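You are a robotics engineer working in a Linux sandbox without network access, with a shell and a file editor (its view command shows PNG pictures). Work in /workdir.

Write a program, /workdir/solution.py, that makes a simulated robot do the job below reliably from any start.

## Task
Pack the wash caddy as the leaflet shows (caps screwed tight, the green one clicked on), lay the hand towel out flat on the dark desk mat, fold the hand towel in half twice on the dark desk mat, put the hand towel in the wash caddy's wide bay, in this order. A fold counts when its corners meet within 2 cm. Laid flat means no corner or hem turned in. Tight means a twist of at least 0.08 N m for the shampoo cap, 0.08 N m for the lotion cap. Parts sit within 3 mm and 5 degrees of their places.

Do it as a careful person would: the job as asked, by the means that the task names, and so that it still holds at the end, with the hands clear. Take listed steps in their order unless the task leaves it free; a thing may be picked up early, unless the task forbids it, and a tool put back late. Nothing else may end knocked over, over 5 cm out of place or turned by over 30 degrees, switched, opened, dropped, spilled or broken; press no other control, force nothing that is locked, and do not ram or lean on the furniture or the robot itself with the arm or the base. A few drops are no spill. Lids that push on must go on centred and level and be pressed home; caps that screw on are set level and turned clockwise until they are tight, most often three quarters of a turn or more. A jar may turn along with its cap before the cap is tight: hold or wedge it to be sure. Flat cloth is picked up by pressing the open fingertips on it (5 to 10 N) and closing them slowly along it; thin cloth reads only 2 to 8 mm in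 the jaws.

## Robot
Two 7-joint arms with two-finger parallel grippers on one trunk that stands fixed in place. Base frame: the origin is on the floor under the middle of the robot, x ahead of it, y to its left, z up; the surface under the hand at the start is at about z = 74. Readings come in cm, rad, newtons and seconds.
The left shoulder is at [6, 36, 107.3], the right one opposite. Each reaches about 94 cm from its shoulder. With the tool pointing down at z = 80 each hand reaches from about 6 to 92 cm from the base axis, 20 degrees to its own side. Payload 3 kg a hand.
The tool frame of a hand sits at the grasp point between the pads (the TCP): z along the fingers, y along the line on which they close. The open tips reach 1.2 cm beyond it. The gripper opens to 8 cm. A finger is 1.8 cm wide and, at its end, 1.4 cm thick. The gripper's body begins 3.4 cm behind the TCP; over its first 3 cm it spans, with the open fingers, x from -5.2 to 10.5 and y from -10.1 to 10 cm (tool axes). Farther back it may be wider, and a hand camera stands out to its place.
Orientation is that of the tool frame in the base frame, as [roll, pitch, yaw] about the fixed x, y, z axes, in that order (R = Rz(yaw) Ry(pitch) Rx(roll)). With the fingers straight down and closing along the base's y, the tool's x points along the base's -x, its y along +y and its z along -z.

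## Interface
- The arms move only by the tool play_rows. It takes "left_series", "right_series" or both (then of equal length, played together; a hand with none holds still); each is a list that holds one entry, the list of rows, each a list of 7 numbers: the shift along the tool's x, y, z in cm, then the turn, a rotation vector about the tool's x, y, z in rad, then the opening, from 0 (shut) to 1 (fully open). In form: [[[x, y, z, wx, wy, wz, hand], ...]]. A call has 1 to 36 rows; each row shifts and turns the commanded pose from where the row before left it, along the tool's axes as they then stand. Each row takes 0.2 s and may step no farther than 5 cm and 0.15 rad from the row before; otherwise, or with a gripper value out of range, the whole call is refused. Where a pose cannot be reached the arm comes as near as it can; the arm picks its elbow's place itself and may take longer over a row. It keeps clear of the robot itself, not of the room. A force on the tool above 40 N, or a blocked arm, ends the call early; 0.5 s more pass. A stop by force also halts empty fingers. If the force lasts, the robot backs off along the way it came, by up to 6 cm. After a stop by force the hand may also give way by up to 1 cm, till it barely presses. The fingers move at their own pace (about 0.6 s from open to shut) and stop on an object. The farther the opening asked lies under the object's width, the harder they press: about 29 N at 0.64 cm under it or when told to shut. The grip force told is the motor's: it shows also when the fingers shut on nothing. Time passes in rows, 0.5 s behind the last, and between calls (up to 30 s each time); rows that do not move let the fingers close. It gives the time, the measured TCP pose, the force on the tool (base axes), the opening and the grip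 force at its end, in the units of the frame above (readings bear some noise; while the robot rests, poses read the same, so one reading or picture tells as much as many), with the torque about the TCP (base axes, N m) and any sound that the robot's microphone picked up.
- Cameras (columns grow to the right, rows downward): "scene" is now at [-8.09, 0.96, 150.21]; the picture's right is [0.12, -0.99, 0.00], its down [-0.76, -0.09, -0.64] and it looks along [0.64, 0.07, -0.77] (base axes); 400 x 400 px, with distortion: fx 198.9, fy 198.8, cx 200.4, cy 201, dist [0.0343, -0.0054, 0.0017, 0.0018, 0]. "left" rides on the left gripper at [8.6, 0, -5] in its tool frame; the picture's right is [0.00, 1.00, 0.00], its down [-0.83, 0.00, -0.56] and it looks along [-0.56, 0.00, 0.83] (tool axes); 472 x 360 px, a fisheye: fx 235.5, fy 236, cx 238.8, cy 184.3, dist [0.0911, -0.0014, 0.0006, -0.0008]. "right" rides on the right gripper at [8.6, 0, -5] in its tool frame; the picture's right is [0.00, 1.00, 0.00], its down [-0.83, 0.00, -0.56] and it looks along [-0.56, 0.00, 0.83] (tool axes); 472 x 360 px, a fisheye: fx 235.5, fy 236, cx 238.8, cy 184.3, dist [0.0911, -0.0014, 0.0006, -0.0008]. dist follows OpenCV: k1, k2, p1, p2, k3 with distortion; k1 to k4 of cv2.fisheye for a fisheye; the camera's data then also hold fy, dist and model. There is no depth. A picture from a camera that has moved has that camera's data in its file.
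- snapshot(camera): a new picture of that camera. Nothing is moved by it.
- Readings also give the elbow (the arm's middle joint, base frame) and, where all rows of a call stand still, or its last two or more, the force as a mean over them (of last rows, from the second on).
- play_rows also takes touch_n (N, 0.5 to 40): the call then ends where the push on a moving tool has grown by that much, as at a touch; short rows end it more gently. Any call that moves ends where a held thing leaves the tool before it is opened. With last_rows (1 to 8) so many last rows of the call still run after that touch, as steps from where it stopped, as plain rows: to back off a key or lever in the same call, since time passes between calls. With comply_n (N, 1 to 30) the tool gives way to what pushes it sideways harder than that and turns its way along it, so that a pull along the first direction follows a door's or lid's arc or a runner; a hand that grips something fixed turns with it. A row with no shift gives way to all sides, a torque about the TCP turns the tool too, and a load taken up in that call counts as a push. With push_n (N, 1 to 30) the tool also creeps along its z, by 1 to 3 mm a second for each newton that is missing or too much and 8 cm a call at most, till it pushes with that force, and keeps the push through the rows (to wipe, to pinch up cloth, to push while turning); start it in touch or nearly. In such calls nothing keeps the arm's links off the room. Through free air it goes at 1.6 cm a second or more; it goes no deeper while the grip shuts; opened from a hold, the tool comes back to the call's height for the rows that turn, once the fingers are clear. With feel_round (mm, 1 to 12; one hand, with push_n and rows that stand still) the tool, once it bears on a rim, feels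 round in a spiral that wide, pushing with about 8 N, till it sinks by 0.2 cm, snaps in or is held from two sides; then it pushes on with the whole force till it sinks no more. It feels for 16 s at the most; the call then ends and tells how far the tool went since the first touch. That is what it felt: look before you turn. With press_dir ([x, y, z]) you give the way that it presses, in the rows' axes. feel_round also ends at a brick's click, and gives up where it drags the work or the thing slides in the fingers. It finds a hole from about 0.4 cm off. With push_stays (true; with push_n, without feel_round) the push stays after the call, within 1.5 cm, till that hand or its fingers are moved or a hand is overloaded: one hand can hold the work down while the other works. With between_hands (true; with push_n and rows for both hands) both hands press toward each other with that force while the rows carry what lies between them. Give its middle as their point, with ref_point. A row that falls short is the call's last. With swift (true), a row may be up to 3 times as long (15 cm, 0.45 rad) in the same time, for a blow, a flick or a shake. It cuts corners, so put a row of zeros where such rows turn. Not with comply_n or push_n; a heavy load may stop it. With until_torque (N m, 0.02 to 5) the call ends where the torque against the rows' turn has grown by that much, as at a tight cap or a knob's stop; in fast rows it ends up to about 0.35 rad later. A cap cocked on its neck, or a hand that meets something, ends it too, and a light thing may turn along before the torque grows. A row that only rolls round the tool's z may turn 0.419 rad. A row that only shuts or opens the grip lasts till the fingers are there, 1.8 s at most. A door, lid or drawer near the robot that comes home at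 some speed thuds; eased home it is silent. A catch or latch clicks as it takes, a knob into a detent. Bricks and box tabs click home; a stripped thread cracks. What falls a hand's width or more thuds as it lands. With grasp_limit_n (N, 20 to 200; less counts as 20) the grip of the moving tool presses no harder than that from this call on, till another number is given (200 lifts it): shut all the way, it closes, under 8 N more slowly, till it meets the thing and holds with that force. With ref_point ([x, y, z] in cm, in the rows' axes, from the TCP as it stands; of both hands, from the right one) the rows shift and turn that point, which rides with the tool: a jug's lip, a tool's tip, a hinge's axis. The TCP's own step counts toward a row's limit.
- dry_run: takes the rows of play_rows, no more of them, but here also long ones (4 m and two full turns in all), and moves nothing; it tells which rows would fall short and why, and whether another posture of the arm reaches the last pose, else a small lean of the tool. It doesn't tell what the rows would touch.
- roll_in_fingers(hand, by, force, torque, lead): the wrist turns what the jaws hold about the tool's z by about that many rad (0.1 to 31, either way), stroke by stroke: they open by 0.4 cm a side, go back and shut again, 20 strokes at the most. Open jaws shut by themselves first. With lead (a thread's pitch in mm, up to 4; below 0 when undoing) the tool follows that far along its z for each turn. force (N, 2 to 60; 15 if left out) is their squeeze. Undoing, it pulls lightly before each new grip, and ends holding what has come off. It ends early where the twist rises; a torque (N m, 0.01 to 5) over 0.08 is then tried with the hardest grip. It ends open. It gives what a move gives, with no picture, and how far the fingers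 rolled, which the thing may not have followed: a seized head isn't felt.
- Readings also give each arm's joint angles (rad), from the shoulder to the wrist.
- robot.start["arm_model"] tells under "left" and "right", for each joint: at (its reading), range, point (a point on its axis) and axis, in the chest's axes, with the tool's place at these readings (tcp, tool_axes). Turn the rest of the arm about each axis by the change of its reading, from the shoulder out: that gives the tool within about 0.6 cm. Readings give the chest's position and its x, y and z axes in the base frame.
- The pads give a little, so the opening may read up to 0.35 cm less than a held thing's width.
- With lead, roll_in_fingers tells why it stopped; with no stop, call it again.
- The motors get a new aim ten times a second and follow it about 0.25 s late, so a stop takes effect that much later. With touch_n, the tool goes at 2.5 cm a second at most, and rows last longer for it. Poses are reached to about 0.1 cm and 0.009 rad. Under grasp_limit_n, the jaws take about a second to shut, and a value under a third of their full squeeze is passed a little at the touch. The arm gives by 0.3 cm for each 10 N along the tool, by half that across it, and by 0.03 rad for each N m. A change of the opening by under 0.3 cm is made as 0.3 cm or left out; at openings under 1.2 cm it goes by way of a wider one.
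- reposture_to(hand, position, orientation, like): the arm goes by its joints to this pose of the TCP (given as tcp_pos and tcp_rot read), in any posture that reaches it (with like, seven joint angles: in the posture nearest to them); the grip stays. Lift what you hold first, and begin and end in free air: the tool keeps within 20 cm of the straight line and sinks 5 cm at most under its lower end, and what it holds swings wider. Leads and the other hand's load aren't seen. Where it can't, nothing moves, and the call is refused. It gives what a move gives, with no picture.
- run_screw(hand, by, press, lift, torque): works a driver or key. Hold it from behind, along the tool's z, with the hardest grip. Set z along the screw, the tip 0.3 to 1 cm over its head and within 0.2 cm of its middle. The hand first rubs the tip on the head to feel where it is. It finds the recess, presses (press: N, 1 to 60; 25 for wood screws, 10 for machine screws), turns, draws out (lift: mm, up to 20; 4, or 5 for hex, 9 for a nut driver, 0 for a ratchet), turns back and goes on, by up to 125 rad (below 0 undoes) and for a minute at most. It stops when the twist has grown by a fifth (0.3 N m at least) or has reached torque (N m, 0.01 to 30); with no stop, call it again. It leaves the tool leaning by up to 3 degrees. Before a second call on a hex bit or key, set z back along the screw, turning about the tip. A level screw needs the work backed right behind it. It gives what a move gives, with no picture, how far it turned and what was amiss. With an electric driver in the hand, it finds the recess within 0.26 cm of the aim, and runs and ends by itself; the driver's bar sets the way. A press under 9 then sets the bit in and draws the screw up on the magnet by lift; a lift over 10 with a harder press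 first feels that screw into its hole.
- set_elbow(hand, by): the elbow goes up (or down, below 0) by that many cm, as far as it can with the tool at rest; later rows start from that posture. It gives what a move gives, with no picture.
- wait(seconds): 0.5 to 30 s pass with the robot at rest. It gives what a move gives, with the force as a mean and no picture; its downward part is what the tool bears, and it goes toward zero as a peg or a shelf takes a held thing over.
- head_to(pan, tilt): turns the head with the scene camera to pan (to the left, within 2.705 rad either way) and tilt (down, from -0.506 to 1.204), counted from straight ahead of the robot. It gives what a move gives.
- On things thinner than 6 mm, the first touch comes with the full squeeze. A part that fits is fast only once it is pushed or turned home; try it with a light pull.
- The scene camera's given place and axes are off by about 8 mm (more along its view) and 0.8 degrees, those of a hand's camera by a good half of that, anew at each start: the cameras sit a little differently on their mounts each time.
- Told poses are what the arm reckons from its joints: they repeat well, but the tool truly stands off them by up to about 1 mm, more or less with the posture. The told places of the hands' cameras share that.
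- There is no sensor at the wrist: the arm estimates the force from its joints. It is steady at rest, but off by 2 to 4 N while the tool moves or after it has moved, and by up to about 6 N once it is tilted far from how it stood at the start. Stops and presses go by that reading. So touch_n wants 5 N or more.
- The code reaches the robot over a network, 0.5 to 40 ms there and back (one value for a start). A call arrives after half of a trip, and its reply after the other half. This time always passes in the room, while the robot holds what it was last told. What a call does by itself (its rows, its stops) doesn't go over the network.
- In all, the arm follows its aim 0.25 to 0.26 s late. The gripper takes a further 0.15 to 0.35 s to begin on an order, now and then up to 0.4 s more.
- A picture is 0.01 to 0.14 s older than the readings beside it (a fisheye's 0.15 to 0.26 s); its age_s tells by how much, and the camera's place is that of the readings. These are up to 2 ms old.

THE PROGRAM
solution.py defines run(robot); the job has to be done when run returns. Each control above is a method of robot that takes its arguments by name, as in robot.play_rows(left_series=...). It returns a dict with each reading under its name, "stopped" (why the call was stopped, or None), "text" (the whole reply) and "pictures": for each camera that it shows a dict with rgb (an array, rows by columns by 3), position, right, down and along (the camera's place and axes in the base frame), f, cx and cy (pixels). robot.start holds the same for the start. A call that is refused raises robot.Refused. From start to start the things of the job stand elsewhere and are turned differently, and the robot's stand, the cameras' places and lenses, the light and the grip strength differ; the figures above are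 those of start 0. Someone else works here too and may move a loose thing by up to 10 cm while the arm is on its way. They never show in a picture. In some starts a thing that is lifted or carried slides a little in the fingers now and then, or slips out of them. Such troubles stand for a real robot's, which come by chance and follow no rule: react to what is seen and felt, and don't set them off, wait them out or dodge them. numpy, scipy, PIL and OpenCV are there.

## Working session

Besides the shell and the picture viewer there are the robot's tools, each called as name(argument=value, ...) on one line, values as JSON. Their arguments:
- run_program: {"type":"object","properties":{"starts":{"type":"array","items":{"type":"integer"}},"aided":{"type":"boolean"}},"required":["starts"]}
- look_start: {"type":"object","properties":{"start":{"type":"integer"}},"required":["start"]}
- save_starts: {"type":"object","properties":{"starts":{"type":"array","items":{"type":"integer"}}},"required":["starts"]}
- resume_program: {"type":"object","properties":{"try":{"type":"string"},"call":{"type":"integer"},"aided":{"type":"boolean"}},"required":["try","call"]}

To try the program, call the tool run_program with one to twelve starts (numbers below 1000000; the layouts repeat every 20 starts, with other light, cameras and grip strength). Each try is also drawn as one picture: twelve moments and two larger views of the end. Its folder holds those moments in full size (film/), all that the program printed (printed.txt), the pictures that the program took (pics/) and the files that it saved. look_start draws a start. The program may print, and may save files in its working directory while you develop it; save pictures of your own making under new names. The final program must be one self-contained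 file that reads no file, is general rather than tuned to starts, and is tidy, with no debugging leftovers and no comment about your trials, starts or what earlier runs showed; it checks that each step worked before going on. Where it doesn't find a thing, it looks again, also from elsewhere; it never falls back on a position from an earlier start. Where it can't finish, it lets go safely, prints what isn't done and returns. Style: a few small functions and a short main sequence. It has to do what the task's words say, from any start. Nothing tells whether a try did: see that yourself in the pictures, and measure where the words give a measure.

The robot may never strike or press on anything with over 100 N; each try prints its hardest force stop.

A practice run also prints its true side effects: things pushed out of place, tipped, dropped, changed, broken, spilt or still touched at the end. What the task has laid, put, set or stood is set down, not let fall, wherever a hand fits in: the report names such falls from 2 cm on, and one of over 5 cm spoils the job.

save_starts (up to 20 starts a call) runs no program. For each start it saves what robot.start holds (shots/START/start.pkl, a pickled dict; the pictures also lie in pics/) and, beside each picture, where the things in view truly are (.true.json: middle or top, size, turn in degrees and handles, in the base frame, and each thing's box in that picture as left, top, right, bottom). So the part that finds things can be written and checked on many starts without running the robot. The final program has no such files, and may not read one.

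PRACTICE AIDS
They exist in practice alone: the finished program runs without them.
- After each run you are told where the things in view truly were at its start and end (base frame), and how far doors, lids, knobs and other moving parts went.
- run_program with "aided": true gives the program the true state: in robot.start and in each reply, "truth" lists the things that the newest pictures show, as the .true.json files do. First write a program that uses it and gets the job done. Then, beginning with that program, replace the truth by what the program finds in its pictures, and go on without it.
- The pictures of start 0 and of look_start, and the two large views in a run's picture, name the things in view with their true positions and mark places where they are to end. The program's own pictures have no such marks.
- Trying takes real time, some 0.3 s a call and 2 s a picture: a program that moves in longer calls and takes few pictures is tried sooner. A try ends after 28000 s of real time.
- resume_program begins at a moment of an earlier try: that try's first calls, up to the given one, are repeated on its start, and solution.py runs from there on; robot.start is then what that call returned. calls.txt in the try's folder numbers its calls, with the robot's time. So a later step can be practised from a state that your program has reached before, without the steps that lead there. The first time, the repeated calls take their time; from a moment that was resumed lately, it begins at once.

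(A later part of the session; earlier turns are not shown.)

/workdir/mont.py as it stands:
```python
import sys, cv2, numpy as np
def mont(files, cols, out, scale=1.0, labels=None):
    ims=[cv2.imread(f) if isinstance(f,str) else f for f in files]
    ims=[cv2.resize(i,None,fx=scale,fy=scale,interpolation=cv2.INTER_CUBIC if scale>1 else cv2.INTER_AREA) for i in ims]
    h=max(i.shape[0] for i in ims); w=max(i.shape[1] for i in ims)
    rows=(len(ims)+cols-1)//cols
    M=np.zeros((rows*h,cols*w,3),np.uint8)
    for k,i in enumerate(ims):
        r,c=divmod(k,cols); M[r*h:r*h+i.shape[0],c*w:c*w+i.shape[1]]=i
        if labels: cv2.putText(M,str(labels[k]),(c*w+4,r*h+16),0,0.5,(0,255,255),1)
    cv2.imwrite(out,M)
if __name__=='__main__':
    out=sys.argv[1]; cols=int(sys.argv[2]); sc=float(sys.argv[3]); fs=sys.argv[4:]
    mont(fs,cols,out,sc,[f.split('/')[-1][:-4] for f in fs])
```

View /workdir/v/scenes.png

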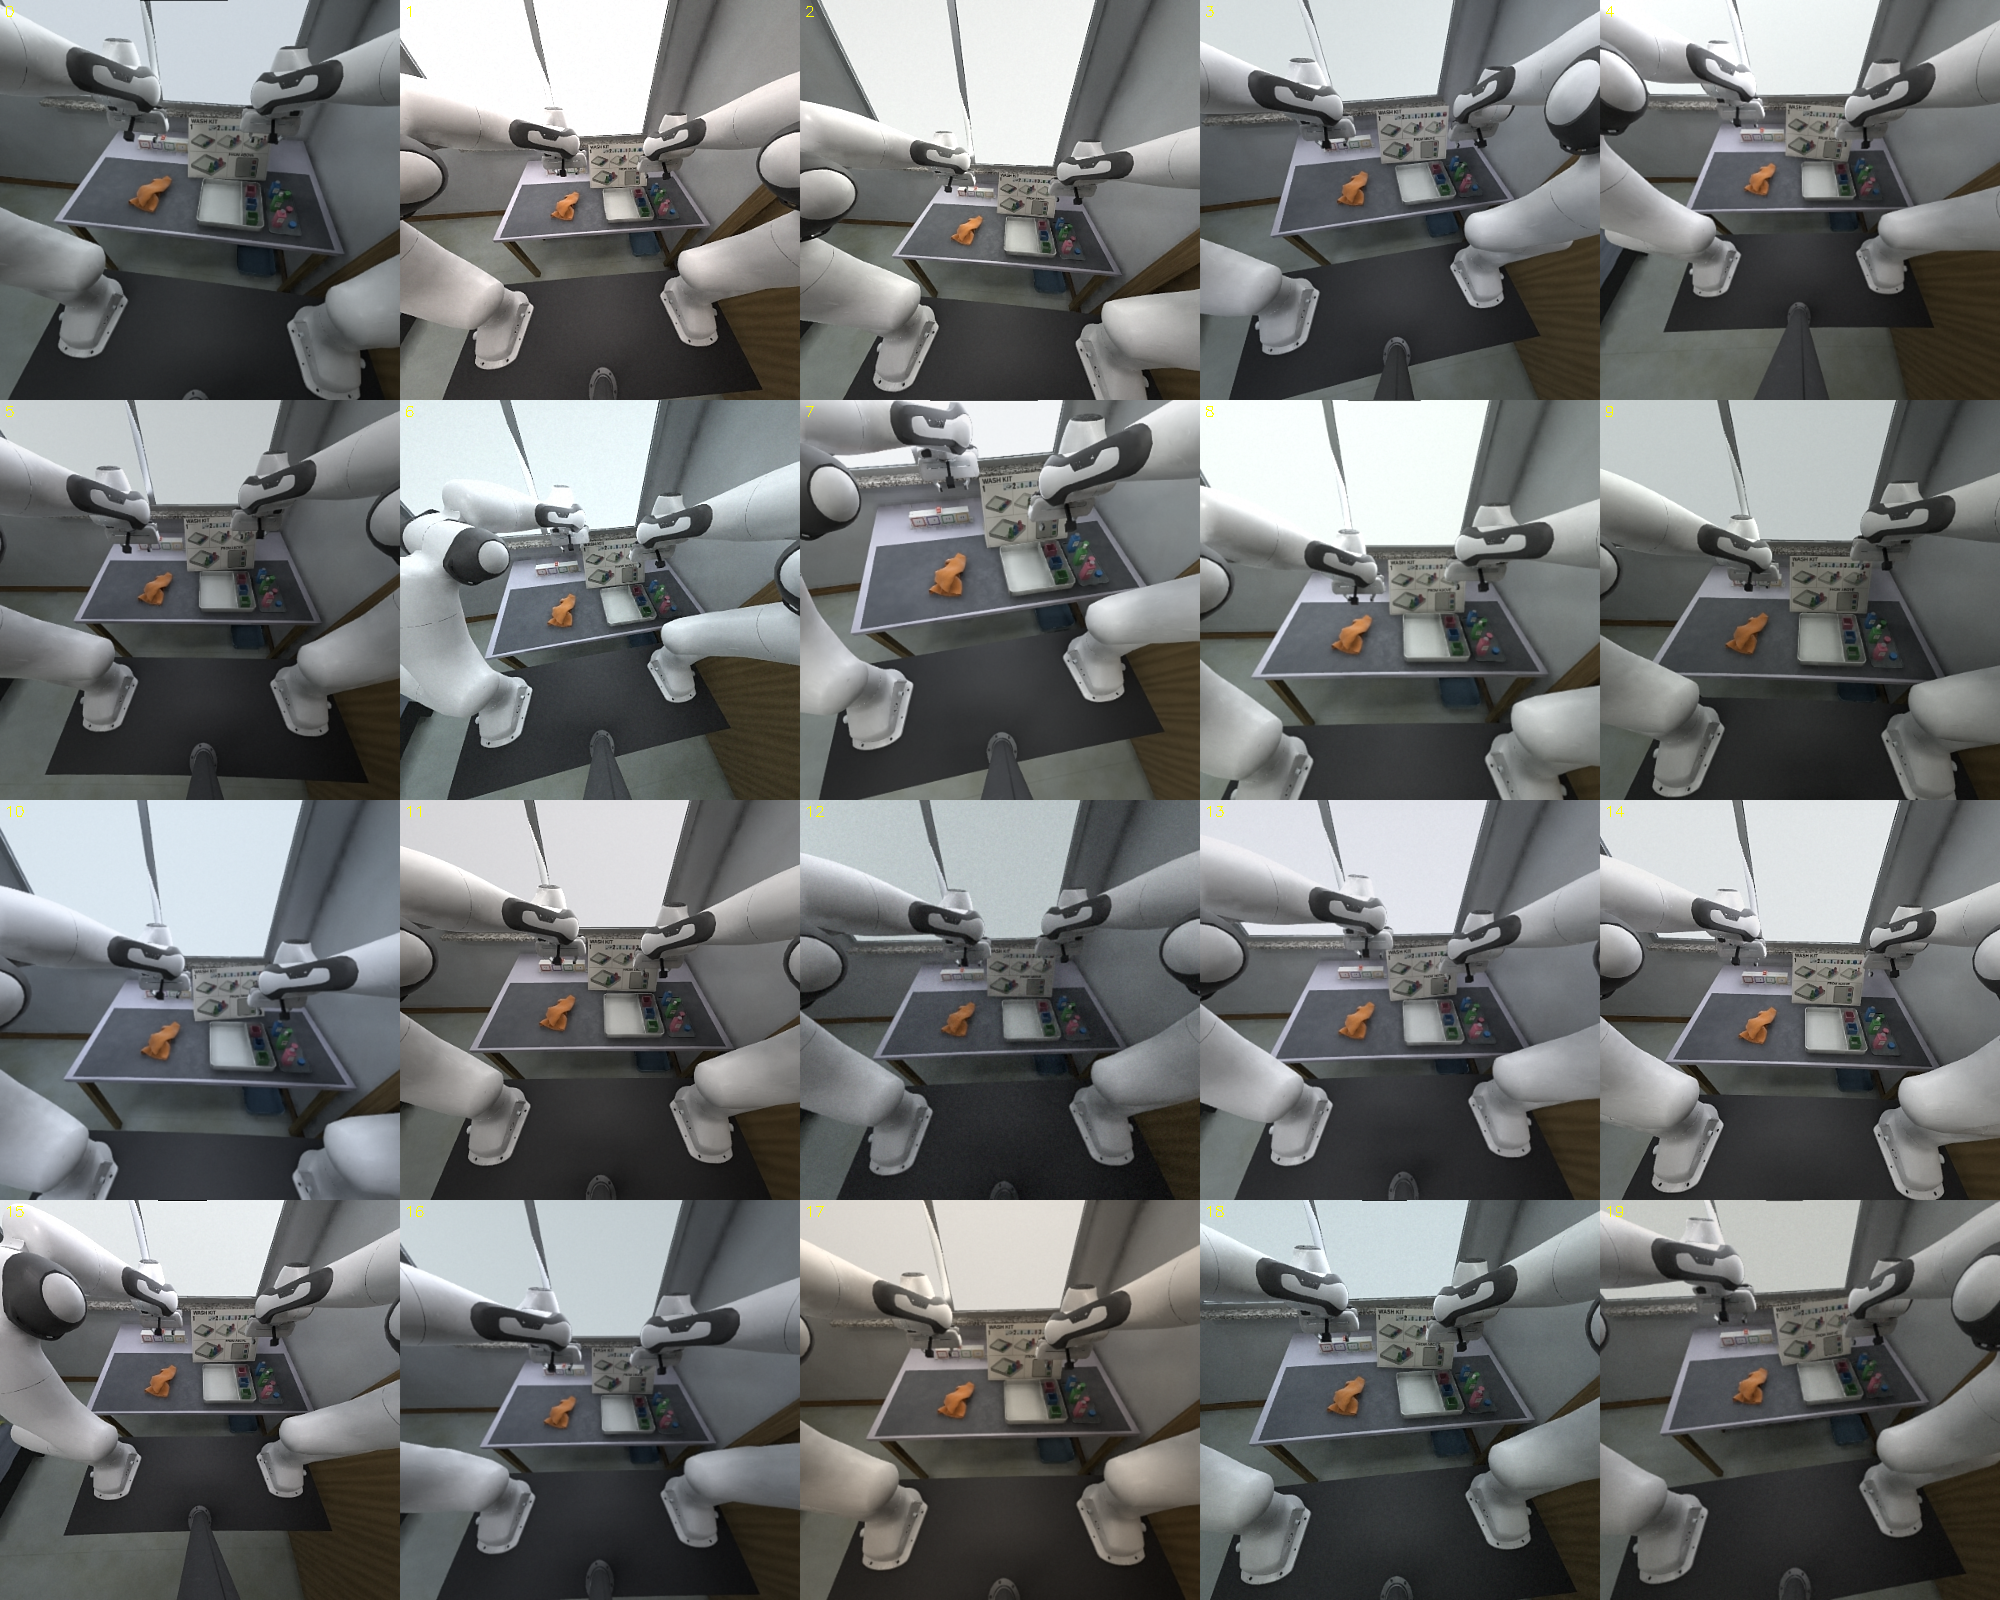

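View /workdir/v/rights.png

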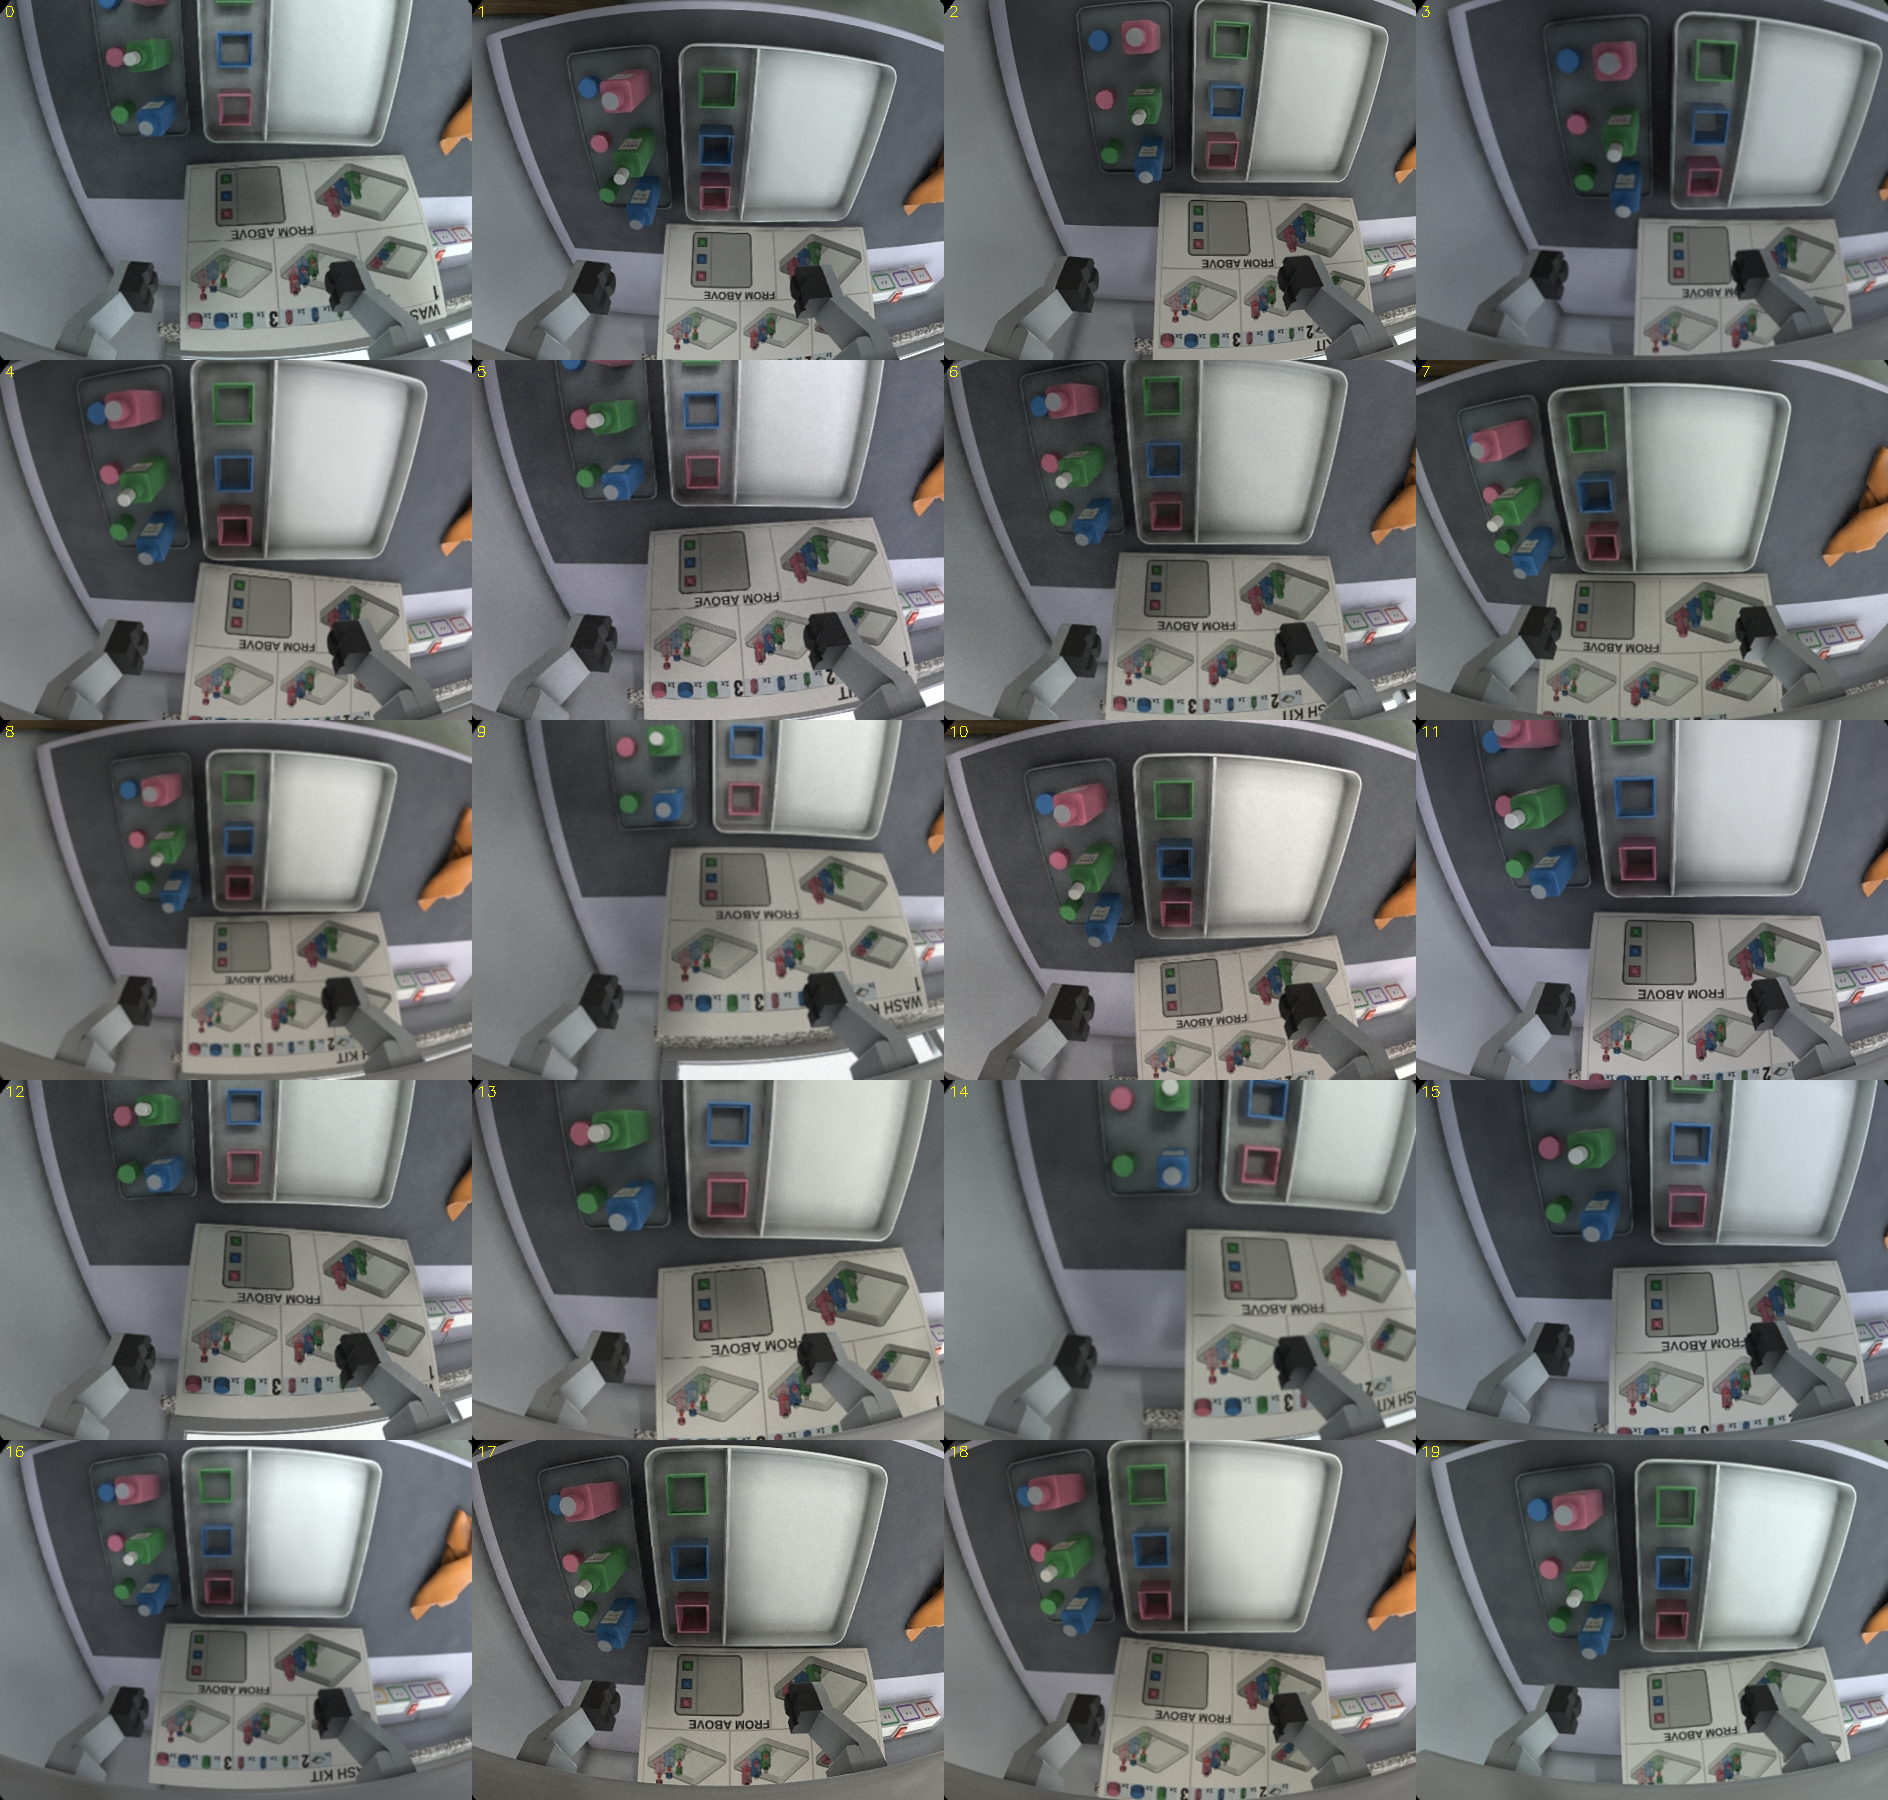

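View /workdir/v/lefts.png

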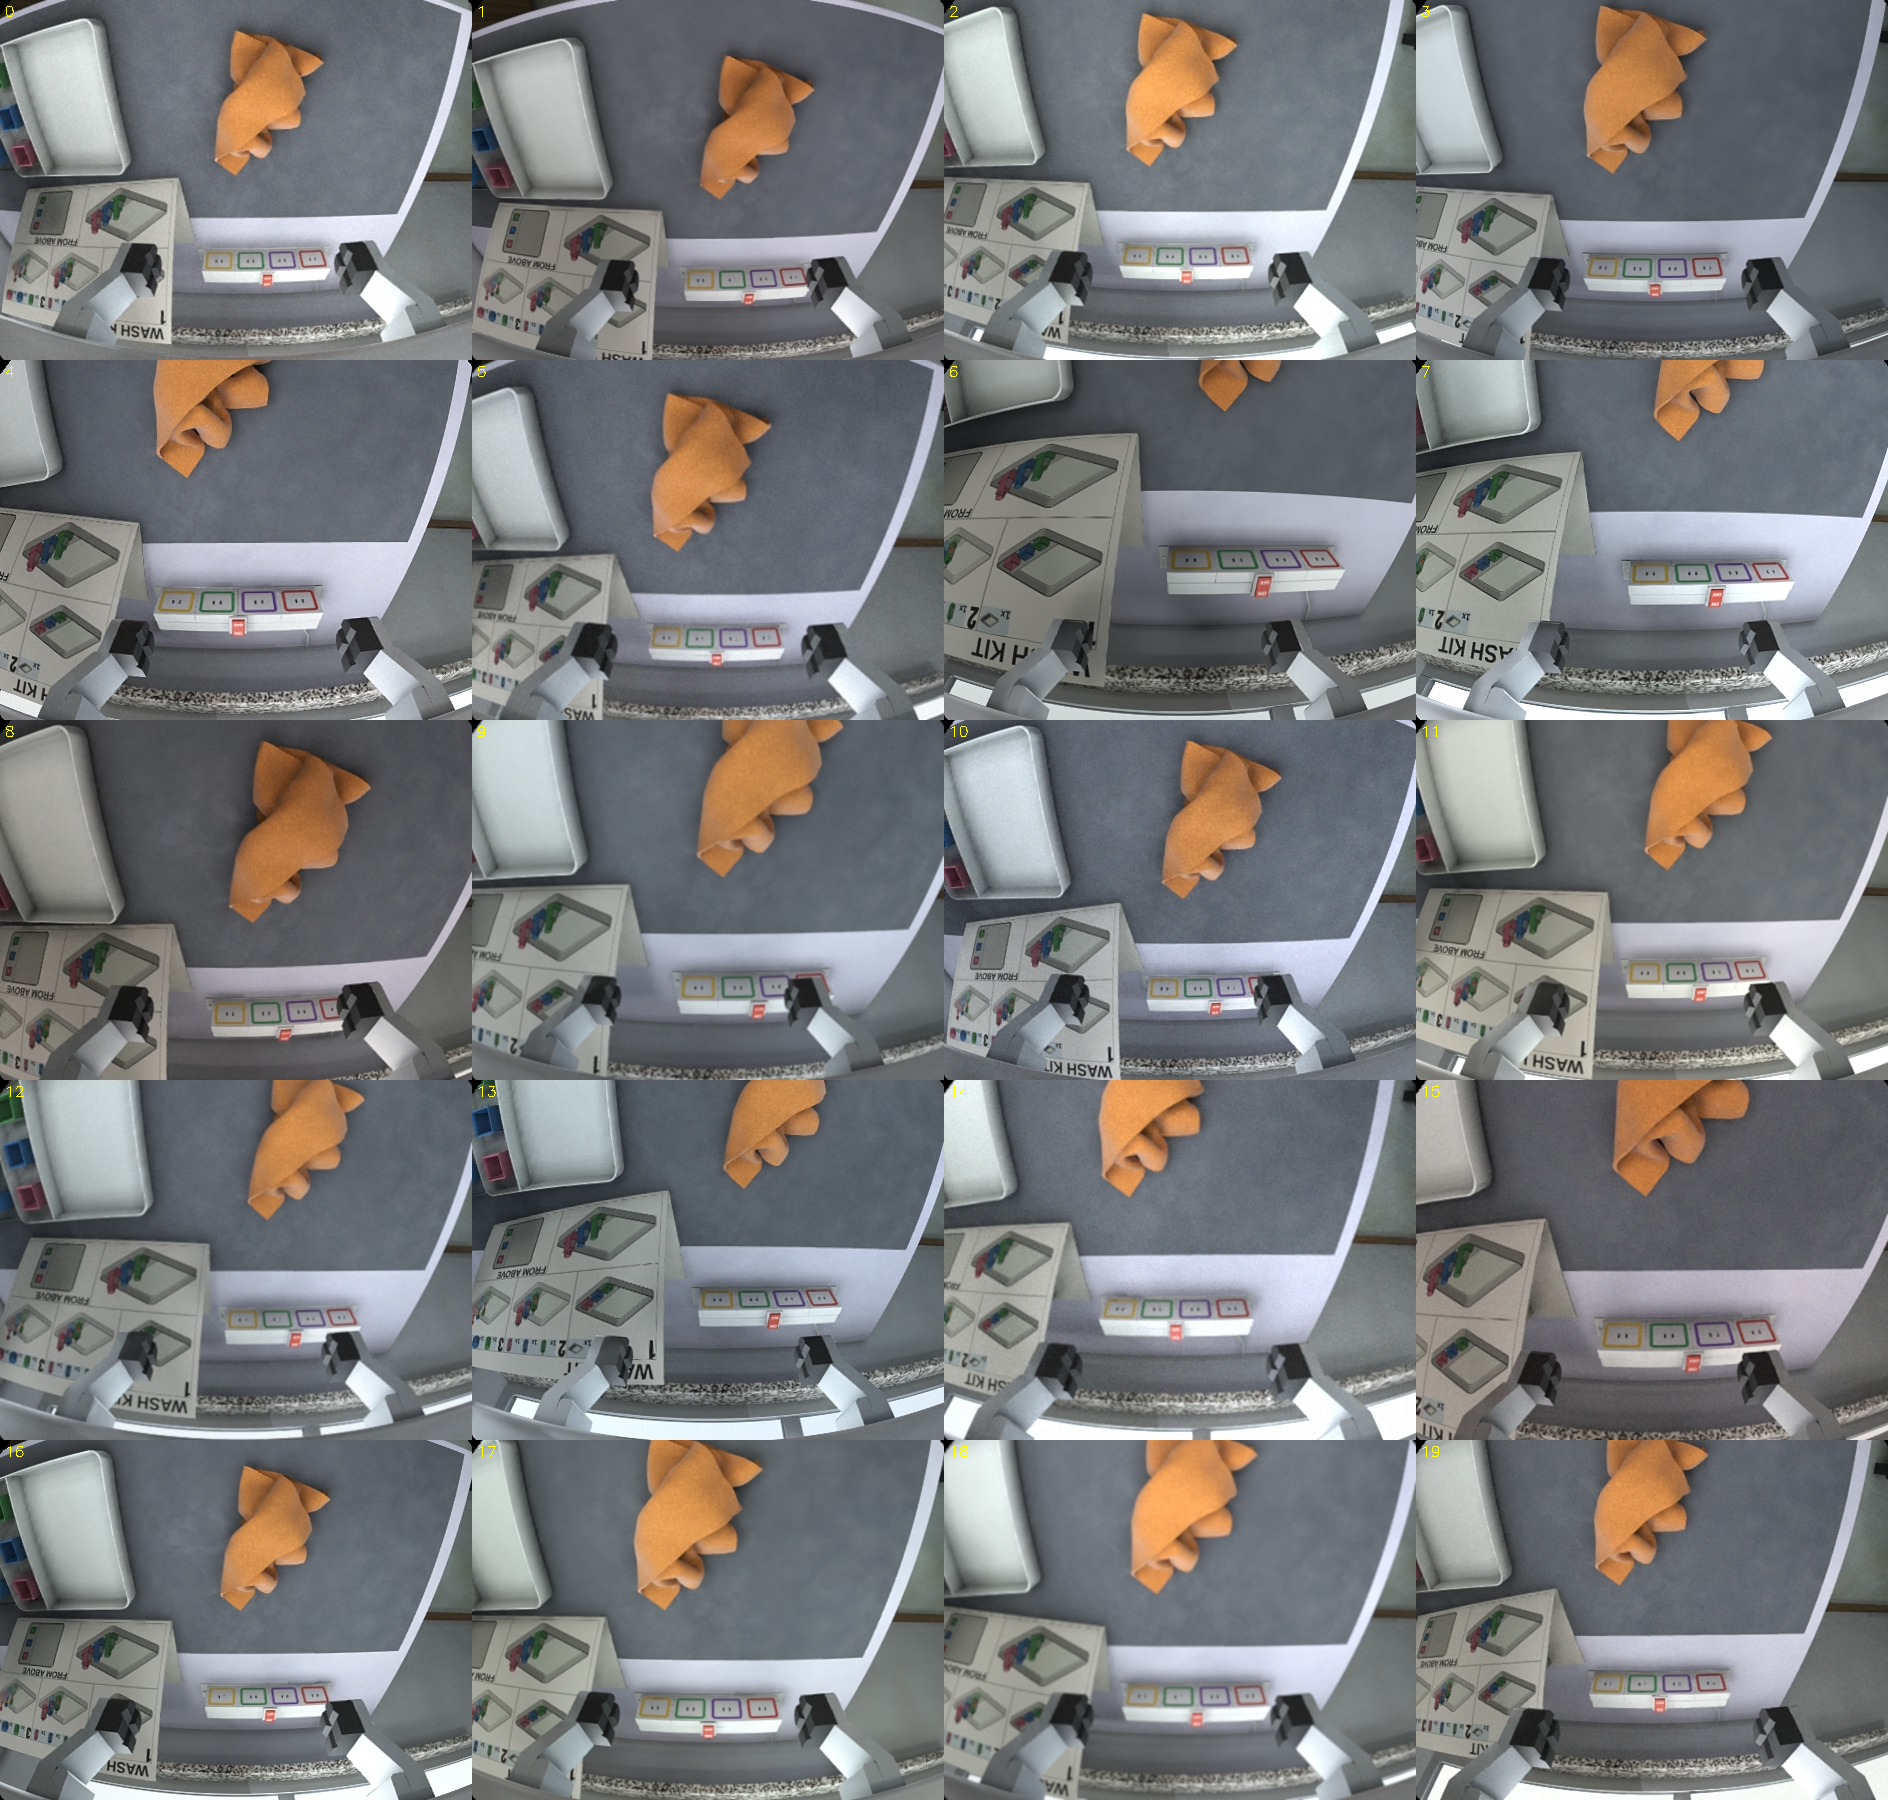

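```bash
cd /workdir; python3 -c "
import json,pickle
for i in range(20):
    T={t['name']:t for t in json.load(open(f'shots/{i}/pics/000_scene.true.json'))['things']}
    d=pickle.load(open(f'shots/{i}/start.pkl','rb'))
    print('---',i,d['left_tcp_pos'],d['right_tcp_pos'],d['head pan, tilt'],d['chest position'])
    for n,t in T.items():
        if n=='hand towel': print('  ',n,t['centre'],t['top_z'],t['lies_open'])
        elif i<3 or n in('dark desk mat','wash caddy','bottle tray','wash caddy leaflet'): print('  ',n,t.get('centre',t.get('top')),t['size'],t['yaw'])
    print('   ',[(n.replace('bottle','b').replace('shampoo','sh'),t['centre'][:2]) for n,t in T.items() if n.endswith('cap') or n.endswith('bottle')])
"
```

```text
--- 0 [53.43, 29.0, 107.85] [61.04, -16.17, 106.16] [0.115, 0.874] [-0.0, 0.02, 107.32]
   shampoo bottle [45.0, -27.8, 79.4] [3.6, 3.6, 10.0] -90.0
   lotion bottle [62.0, -27.8, 79.4] [3.6, 3.6, 10.0] -90.0
   mist bottle [53.5, -27.8, 80.2] [3.6, 3.6, 11.6] -90.0
   shampoo cap [53.5, -34.5, 75.4] [2.9, 2.9, 2.0] -90.0
   lotion cap [45.0, -34.5, 75.4] [2.9, 2.9, 2.0] -90.0
   mist cap [62.0, -34.5, 76.2] [2.9, 2.9, 3.6] -90.0
   hand towel [54.9, 31.5, 76.6] 80.7 0.23
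   dark desk mat [58.5, 9.0, 74.0] [118.0, 45.6] -90.0
   wash caddy's wide bay [53.5, -2.4, 74.6] [19.0, 26.2] -90.0
   wash caddy [53.5, -7.0, 76.3] [29.0, 27.0, 4.6] -90.0
   wash caddy leaflet [81.2, -4.0, 87.3] [42.0, 19.3, 26.5] -86.0
   bottle tray [53.5, -31.0, 74.6] [13.5, 27.0, 1.2] -90.0
    [('sh b', [45.0, -27.8]), ('lotion b', [62.0, -27.8]), ('mist b', [53.5, -27.8]), ('sh cap', [53.5, -34.5]), ('lotion cap', [45.0, -34.5]), ('mist cap', [62.0, -34.5])]
--- 1 [55.89, 11.52, 105.08] [52.94, -32.88, 102.62] [-0.08, 0.815] [-0.02, 0.0, 107.31]
   shampoo bottle [50.0, -42.8, 79.4] [3.6, 3.6, 10.0] -90.0
   lotion bottle [67.0, -42.8, 79.4] [3.6, 3.6, 10.0] -90.0
   mist bottle [58.5, -42.8, 80.2] [3.6, 3.6, 11.6] -90.0
   shampoo cap [58.5, -49.5, 75.4] [2.9, 2.9, 2.0] -90.0
   lotion cap [50.0, -49.5, 75.4] [2.9, 2.9, 2.0] -90.0
   mist cap [67.0, -49.5, 76.2] [2.9, 2.9, 3.6] -90.0
   hand towel [59.9, 16.5, 76.6] 80.7 0.23
   dark desk mat [63.5, -6.0, 74.0] [118.0, 45.6] -90.0
   wash caddy's wide bay [58.5, -17.4, 74.6] [19.0, 26.2] -90.0
   wash caddy [58.5, -22.0, 76.3] [29.0, 27.0, 4.6] -90.0
   bottle tray [58.5, -46.0, 74.6] [13.5, 27.0, 1.2] -90.0
   wash caddy leaflet [86.7, -20.3, 87.3] [42.0, 19.3, 26.5] -92.0
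    [('sh b', [50.0, -42.8]), ('lotion b', [67.0, -42.8]), ('mist b', [58.5, -42.8]), ('sh cap', [58.5, -49.5]), ('lotion cap', [50.0, -49.5]), ('mist cap', [67.0, -49.5])]
--- 2 [55.82, 28.48, 107.4] [53.54, -27.67, 105.86] [0.075, 0.693] [-0.01, -0.02, 107.31]
   shampoo bottle [45.0, -32.8, 79.4] [3.6, 3.6, 10.0] -90.0
   lotion bottle [62.0, -32.8, 79.4] [3.6, 3.6, 10.0] -90.0
   mist bottle [53.5, -32.8, 80.2] [3.6, 3.6, 11.6] -90.0
   shampoo cap [53.5, -39.5, 75.4] [2.9, 2.9, 2.0] -90.0
   lotion cap [45.0, -39.5, 75.4] [2.9, 2.9, 2.0] -90.0
   mist cap [62.0, -39.5, 76.2] [2.9, 2.9, 3.6] -90.0
   hand towel [54.9, 26.5, 76.6] 80.7 0.23
   dark desk mat [58.5, 4.0, 74.0] [118.0, 45.6] -90.0
   wash caddy's wide bay [53.5, -7.4, 74.6] [19.0, 26.2] -90.0
   bottle tray [53.5, -36.0, 74.6] [13.5, 27.0, 1.2] -90.0
   wash caddy [53.5, -12.0, 76.3] [29.0, 27.0, 4.6] -90.0
   wash caddy leaflet [82.3, -11.5, 87.3] [42.0, 19.3, 26.5] -92.0
    [('sh b', [45.0, -32.8]), ('lotion b', [62.0, -32.8]), ('mist b', [53.5, -32.8]), ('sh cap', [53.5, -39.5]), ('lotion cap', [45.0, -39.5]), ('mist cap', [62.0, -39.5])]
--- 3 [57.15, 14.79, 103.77] [51.81, -43.94, 100.76] [-0.162, 0.955] [-0.01, -0.0, 107.3]
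   hand towel [54.9, 11.5, 76.6] 80.7 0.23
   dark desk mat [58.5, -11.0, 74.0] [118.0, 45.6] -90.0
   bottle tray [53.5, -51.0, 74.6] [13.5, 27.0, 1.2] -90.0
   wash caddy [53.5, -27.0, 76.3] [29.0, 27.0, 4.6] -90.0
   wash caddy leaflet [82.9, -26.4, 87.3] [42.0, 19.3, 26.5] -93.0
    [('sh b', [45.0, -47.8]), ('lotion b', [62.0, -47.8]), ('mist b', [53.5, -47.8]), ('sh cap', [53.5, -54.5]), ('lotion cap', [45.0, -54.5]), ('mist cap', [62.0, -54.5])]
--- 4 [62.25, 25.2, 102.87] [48.23, -26.33, 102.01] [-0.009, 1.023] [-0.01, -0.01, 107.31]
   hand towel [49.9, 21.5, 76.6] 80.7 0.23
   dark desk mat [53.5, -1.0, 74.0] [118.0, 45.6] -90.0
   wash caddy [48.5, -17.0, 76.3] [29.0, 27.0, 4.6] -90.0
   bottle tray [48.5, -41.0, 74.6] [13.5, 27.0, 1.2] -90.0
   wash caddy leaflet [78.2, -13.7, 87.3] [42.0, 19.3, 26.5] -99.0
    [('sh b', [40.0, -37.8]), ('lotion b', [57.0, -37.8]), ('mist b', [48.5, -37.8]), ('sh cap', [48.5, -44.5]), ('lotion cap', [40.0, -44.5]), ('mist cap', [57.0, -44.5])]
--- 5 [53.18, 28.52, 104.08] [60.04, -21.02, 105.68] [0.021, 0.935] [-0.01, 0.0, 107.3]
   hand towel [54.9, 26.5, 76.6] 80.7 0.23
   dark desk mat [58.5, 4.0, 74.0] [118.0, 45.6] -90.0
   wash caddy [53.5, -12.0, 76.3] [29.0, 27.0, 4.6] -90.0
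   wash caddy leaflet [81.5, -9.9, 87.3] [42.0, 19.3, 26.5] -86.0
   bottle tray [53.5, -36.0, 74.6] [13.5, 27.0, 1.2] -90.0
    [('sh b', [45.0, -32.8]), ('lotion b', [62.0, -32.8]), ('mist b', [53.5, -32.8]), ('sh cap', [53.5, -39.5]), ('lotion cap', [45.0, -39.5]), ('mist cap', [62.0, -39.5])]
--- 6 [66.91, 1.69, 103.18] [44.54, -34.26, 104.79] [-0.182, 0.909] [0.0, 0.01, 107.3]
   hand towel [44.9, 11.5, 76.6] 80.7 0.23
   dark desk mat [48.5, -11.0, 74.0] [118.0, 45.6] -90.0
   wash caddy [43.5, -27.0, 76.3] [29.0, 27.0, 4.6] -90.0
   wash caddy leaflet [71.5, -25.4, 87.3] [42.0, 19.3, 26.5] -92.0
   bottle tray [43.5, -51.0, 74.6] [13.5, 27.0, 1.2] -90.0
    [('sh b', [35.0, -47.8]), ('lotion b', [52.0, -47.8]), ('mist b', [43.5, -47.8]), ('sh cap', [43.5, -54.5]), ('lotion cap', [35.0, -54.5]), ('mist cap', [52.0, -54.5])]
--- 7 [67.77, 3.9, 105.12] [44.77, -29.28, 101.72] [-0.169, 1.044] [-0.01, -0.01, 107.3]
   hand towel [49.9, 11.5, 76.6] 80.7 0.23
   dark desk mat [53.5, -11.0, 74.0] [118.0, 45.6] -90.0
   wash caddy [48.5, -27.0, 76.3] [29.0, 27.0, 4.6] -90.0
   bottle tray [48.5, -51.0, 74.6] [13.5, 27.0, 1.2] -90.0
   wash caddy leaflet [75.5, -28.0, 87.3] [42.0, 19.3, 26.5] -90.0
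    [('sh b', [40.0, -47.8]), ('lotion b', [57.0, -47.8]), ('mist b', [48.5, -47.8]), ('sh cap', [48.5, -54.5]), ('lotion cap', [40.0, -54.5]), ('mist cap', [57.0, -54.5])]
--- 8 [54.27, 15.65, 99.56] [50.4, -26.67, 108.44] [0.002, 0.709] [0.0, 0.0, 107.3]
   hand towel [54.9, 21.5, 76.6] 80.7 0.23
   dark desk mat [58.5, -1.0, 74.0] [118.0, 45.6] -90.0
   wash caddy [53.5, -17.0, 76.3] [29.0, 27.0, 4.6] -90.0
   bottle tray [53.5, -41.0, 74.6] [13.5, 27.0, 1.2] -90.0
   wash caddy leaflet [80.3, -16.0, 87.3] [42.0, 19.3, 26.5] -88.0
    [('sh b', [45.0, -37.8]), ('lotion b', [62.0, -37.8]), ('mist b', [53.5, -37.8]), ('sh cap', [53.5, -44.5]), ('lotion cap', [45.0, -44.5]), ('mist cap', [62.0, -44.5])]
--- 9 [52.45, 20.58, 100.22] [54.19, -26.88, 109.37] [0.033, 0.782] [-0.02, 0.02, 107.3]
   hand towel [44.9, 26.5, 76.6] 80.7 0.23
   dark desk mat [48.5, 4.0, 74.0] [118.0, 45.6] -90.0
   wash caddy leaflet [70.5, -13.0, 87.3] [42.0, 19.3, 26.5] -90.0
   bottle tray [43.5, -36.0, 74.6] [13.5, 27.0, 1.2] -90.0
   wash caddy [43.5, -12.0, 76.3] [29.0, 27.0, 4.6] -90.0
    [('sh b', [35.0, -32.8]), ('lotion b', [52.0, -32.8]), ('mist b', [43.5, -32.8]), ('sh cap', [43.5, -39.5]), ('lotion cap', [35.0, -39.5]), ('mist cap', [52.0, -39.5])]
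--- 10 [55.48, 16.62, 104.79] [48.79, -25.65, 102.65] [0.009, 0.675] [0.01, -0.02, 107.31]
   hand towel [54.9, 21.5, 76.6] 80.7 0.23
   dark desk mat [58.5, -1.0, 74.0] [118.0, 45.6] -90.0
   wash caddy [53.5, -17.0, 76.3] [29.0, 27.0, 4.6] -90.0
   bottle tray [53.5, -41.0, 74.6] [13.5, 27.0, 1.2] -90.0
   wash caddy leaflet [82.9, -13.6, 87.3] [42.0, 19.3, 26.5] -82.0
    [('sh b', [45.0, -37.8]), ('lotion b', [62.0, -37.8]), ('mist b', [53.5, -37.8]), ('sh cap', [53.5, -44.5]), ('lotion cap', [45.0, -44.5]), ('mist cap', [62.0, -44.5])]
--- 11 [55.98, 15.64, 105.37] [53.0, -24.62, 101.01] [-0.024, 0.848] [0.01, -0.0, 107.31]
   hand towel [49.9, 21.5, 76.6] 80.7 0.23
   dark desk mat [53.5, -1.0, 74.0] [118.0, 45.6] -90.0
   wash caddy [48.5, -17.0, 76.3] [29.0, 27.0, 4.6] -90.0
   bottle tray [48.5, -41.0, 74.6] [13.5, 27.0, 1.2] -90.0
   wash caddy leaflet [77.7, -14.3, 87.3] [42.0, 19.3, 26.5] -93.0
    [('sh b', [40.0, -37.8]), ('lotion b', [57.0, -37.8]), ('mist b', [48.5, -37.8]), ('sh cap', [48.5, -44.5]), ('lotion cap', [40.0, -44.5]), ('mist cap', [57.0, -44.5])]
--- 12 [56.52, 12.52, 108.04] [58.35, -27.28, 107.39] [-0.021, 0.808] [0.0, -0.01, 107.3]
   hand towel [49.9, 21.5, 76.6] 80.7 0.23
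   dark desk mat [53.5, -1.0, 74.0] [118.0, 45.6] -90.0
   wash caddy leaflet [77.9, -14.7, 87.3] [42.0, 19.3, 26.5] -93.0
   wash caddy [48.5, -17.0, 76.3] [29.0, 27.0, 4.6] -90.0
   bottle tray [48.5, -41.0, 74.6] [13.5, 27.0, 1.2] -90.0
    [('sh b', [40.0, -37.8]), ('lotion b', [57.0, -37.8]), ('mist b', [48.5, -37.8]), ('sh cap', [48.5, -44.5]), ('lotion cap', [40.0, -44.5]), ('mist cap', [57.0, -44.5])]
--- 13 [57.46, 12.06, 108.52] [51.77, -28.45, 99.6] [-0.017, 0.855] [-0.0, -0.01, 107.29]
   hand towel [44.9, 21.5, 76.6] 80.7 0.23
   dark desk mat [48.5, -1.0, 74.0] [118.0, 45.6] -90.0
   wash caddy [43.5, -17.0, 76.3] [29.0, 27.0, 4.6] -90.0
   wash caddy leaflet [71.8, -15.1, 87.3] [42.0, 19.3, 26.5] -84.0
   bottle tray [43.5, -41.0, 74.6] [13.5, 27.0, 1.2] -90.0
    [('sh b', [35.0, -37.8]), ('lotion b', [52.0, -37.8]), ('mist b', [43.5, -37.8]), ('sh cap', [43.5, -44.5]), ('lotion cap', [35.0, -44.5]), ('mist cap', [52.0, -44.5])]
--- 14 [60.61, 25.81, 107.34] [59.59, -36.48, 103.81] [0.01, 0.773] [-0.01, 0.01, 107.3]
   hand towel [49.9, 21.5, 76.6] 80.7 0.23
   dark desk mat [53.5, -1.0, 74.0] [118.0, 45.6] -90.0
   bottle tray [48.5, -41.0, 74.6] [13.5, 27.0, 1.2] -90.0
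   wash caddy leaflet [77.9, -15.3, 87.3] [42.0, 19.3, 26.5] -91.0
   wash caddy [48.5, -17.0, 76.3] [29.0, 27.0, 4.6] -90.0
    [('sh b', [40.0, -37.8]), ('lotion b', [57.0, -37.8]), ('mist b', [48.5, -37.8]), ('sh cap', [48.5, -44.5]), ('lotion cap', [40.0, -44.5]), ('mist cap', [57.0, -44.5])]
--- 15 [64.34, 18.23, 98.56] [53.78, -30.7, 101.35] [-0.01, 1.025] [-0.01, 0.0, 107.31]
   hand towel [49.9, 21.5, 76.6] 80.7 0.23
   dark desk mat [53.5, -1.0, 74.0] [118.0, 45.6] -90.0
   wash caddy [48.5, -17.0, 76.3] [29.0, 27.0, 4.6] -90.0
   bottle tray [48.5, -41.0, 74.6] [13.5, 27.0, 1.2] -90.0
   wash caddy leaflet [77.5, -16.7, 87.3] [42.0, 19.3, 26.5] -88.0
    [('sh b', [40.0, -37.8]), ('lotion b', [57.0, -37.8]), ('mist b', [48.5, -37.8]), ('sh cap', [48.5, -44.5]), ('lotion cap', [40.0, -44.5]), ('mist cap', [57.0, -44.5])]
--- 16 [49.15, 16.83, 109.1] [48.1, -24.02, 108.26] [-0.017, 0.853] [0.01, 0.0, 107.3]
   hand towel [49.9, 21.5, 76.6] 80.7 0.23
   dark desk mat [53.5, -1.0, 74.0] [118.0, 45.6] -90.0
   wash caddy [48.5, -17.0, 76.3] [29.0, 27.0, 4.6] -90.0
   bottle tray [48.5, -41.0, 74.6] [13.5, 27.0, 1.2] -90.0
   wash caddy leaflet [76.2, -17.6, 87.3] [42.0, 19.3, 26.5] -91.0
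    [('sh b', [40.0, -37.8]), ('lotion b', [57.0, -37.8]), ('mist b', [48.5, -37.8]), ('sh cap', [48.5, -44.5]), ('lotion cap', [40.0, -44.5]), ('mist cap', [57.0, -44.5])]
--- 17 [58.11, 25.08, 102.76] [52.17, -24.55, 100.62] [-0.017, 0.871] [-0.01, 0.01, 107.3]
   hand towel [54.9, 21.5, 76.6] 80.7 0.23
   dark desk mat [58.5, -1.0, 74.0] [118.0, 45.6] -90.0
   wash caddy [53.5, -17.0, 76.3] [29.0, 27.0, 4.6] -90.0
   bottle tray [53.5, -41.0, 74.6] [13.5, 27.0, 1.2] -90.0
   wash caddy leaflet [80.3, -14.6, 87.3] [42.0, 19.3, 26.5] -91.0
    [('sh b', [45.0, -37.8]), ('lotion b', [62.0, -37.8]), ('mist b', [53.5, -37.8]), ('sh cap', [53.5, -44.5]), ('lotion cap', [45.0, -44.5]), ('mist cap', [62.0, -44.5])]
--- 18 [60.29, 16.93, 104.54] [53.48, -27.58, 102.9] [-0.106, 0.922] [-0.02, -0.01, 107.31]
   hand towel [54.9, 16.5, 76.6] 80.7 0.23
   dark desk mat [58.5, -6.0, 74.0] [118.0, 45.6] -90.0
   wash caddy [53.5, -22.0, 76.3] [29.0, 27.0, 4.6] -90.0
   bottle tray [53.5, -46.0, 74.6] [13.5, 27.0, 1.2] -90.0
   wash caddy leaflet [83.1, -19.7, 87.3] [42.0, 19.3, 26.5] -98.0
    [('sh b', [45.0, -42.8]), ('lotion b', [62.0, -42.8]), ('mist b', [53.5, -42.8]), ('sh cap', [53.5, -49.5]), ('lotion cap', [45.0, -49.5]), ('mist cap', [62.0, -49.5])]
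--- 19 [64.7, 13.81, 108.86] [55.96, -38.84, 100.85] [-0.145, 0.923] [0.01, 0.01, 107.29]
   hand towel [59.9, 11.5, 76.6] 80.7 0.23
   dark desk mat [63.5, -11.0, 74.0] [118.0, 45.6] -90.0
   wash caddy [58.5, -27.0, 76.3] [29.0, 27.0, 4.6] -90.0
   bottle tray [58.5, -51.0, 74.6] [13.5, 27.0, 1.2] -90.0
   wash caddy leaflet [87.0, -24.2, 87.3] [42.0, 19.3, 26.5] -83.0
    [('sh b', [50.0, -47.8]), ('lotion b', [67.0, -47.8]), ('mist b', [58.5, -47.8]), ('sh cap', [58.5, -54.5]), ('lotion cap', [50.0, -54.5]), ('mist cap', [67.0, -54.5])]
```

```bash
cd /workdir; mkdir -p dev
cat > dev/base.py <<'E'
import time
import cv2
import numpy as np
from scipy.spatial.transform import Rotation as Rot

DOWN = np.diag([-1.0, 1.0, -1.0])

def rz(a): return Rot.from_rotvec([0, 0, a]).as_matrix()
def ry(a): return Rot.from_rotvec([0, a, 0]).as_matrix()
def rx(a): return Rot.from_rotvec([a, 0, 0]).as_matrix()

class Bot:
    def __init__(s, robot):
        s.r = robot; s.last = robot.start
        s.open = {h: min(1.0, robot.start[h + '_finger_gap'] / 8) for h in ('left', 'right')}
    def pose(s, h):
        return np.array(s.last[h + '_tcp_pos']), Rot.from_euler('xyz', s.last[h + '_tcp_rot']).as_matrix()
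    def rows(s, h, poses, opens):
        p, R = s.pose(h); out = []
        for (q, Q), o in zip(poses, opens):
            out.append([*map(float, R.T @ (q - p)), *map(float, Rot.from_matrix(R.T @ Q).as_rotvec()), float(o)])
            p, R = q, Q
        return out
    def line(s, h, q, Q, n):
        p, R = s.pose(h); w = Rot.from_matrix(R.T @ Q).as_rotvec()
        return [(p + (q - p) * k / n, R @ Rot.from_rotvec(w * k / n).as_matrix()) for k in range(1, n + 1)]
    def go(s, h, q=None, Q=None, o=None, step=4.0, hold=0, **kw):
        p, R = s.pose(h); q = p if q is None else np.array(q, float); Q = R if Q is None else Q
        if o is not None: s.open[h] = o
        n = int(max(1, np.ceil(np.linalg.norm(q - p) / step), np.ceil(Rot.from_matrix(R.T @ Q).magnitude() / 0.14)))
        poses = s.line(h, q, Q, n) + [(q, Q)] * hold
        while poses:
            part, poses = poses[:36], poses[36:]
            t = time.time()
            s.last = s.r.play_rows(**{h + '_series': [s.rows(h, part, [s.open[h]] * len(part))]}, **kw)
            p, R = s.pose(h)
            print(f'go {h} t={s.last["t"]} p={p} err={np.round(p-q,2)} rerr={Rot.from_matrix(R.T@Q).magnitude():.3f} F={s.last[h+"_ft_force"]} gap={s.last[h+"_finger_gap"]} grip={s.last[h+"_grip_force"]} stop={s.last["stopped"]} pics={list(s.last.get("pictures",{}))} real={time.time()-t:.1f}')
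            if s.last['stopped']: break
        return s.last
    def snap(s, c):
        t = time.time()
        r = s.r.snapshot(camera=c)
        print('snap', c, round(time.time() - t, 1))
        return r
E
cat > dev/e1.py <<'E'
def run(robot):
    b = Bot(robot)
    r = b.go('right', [52, -4, 100], ry(-0.45) @ DOWN)
    print(r['text']); print(r.keys())
    r = b.snap('right'); print(r['text']); print(r.keys())
    b.go('right', [66, -12, 94], ry(-0.5) @ DOWN); b.snap('right')
    b.go('right', [66, 4, 94], ry(-0.5) @ DOWN); b.snap('right')
    b.go('right', [64, -12, 86], ry(-0.5) @ DOWN); b.snap('right')
    b.go('right', [64, 4, 86], ry(-0.5) @ DOWN); b.snap('right')
    b.go('right', [50, -16, 95], DOWN); b.snap('right')
    b.go('right', [44, -16, 86], DOWN); b.snap('right')
    b.go('right', [44, -16, 95], DOWN)
    b.go('right', [42, -30, 92], DOWN); b.snap('right')
    b.go('right', [30, -30, 92], DOWN, o=0)
    b.go('right', [36, -30, 82], ry(-0.6) @ DOWN); b.snap('right')
    b.go('right', [30, -30, 92], DOWN)
    b.go('right', [38, -45, 92], DOWN)
    b.go('right', [38, -45, 78], DOWN)
    b.go('right', [38, -45, 73], DOWN, touch_n=6)
    print(robot.wait(seconds=1)['text'])
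    b.go('right', [38, -45, 78], DOWN, o=1)
    b.go('right', [38, -45, 73], DOWN, touch_n=6)
    print(robot.wait(seconds=1)['text'])
    b.go('right', [38, -45, 90], DOWN, o=1)
E
cat dev/base.py dev/e1.py > solution.py
```

```text
(no output)
```

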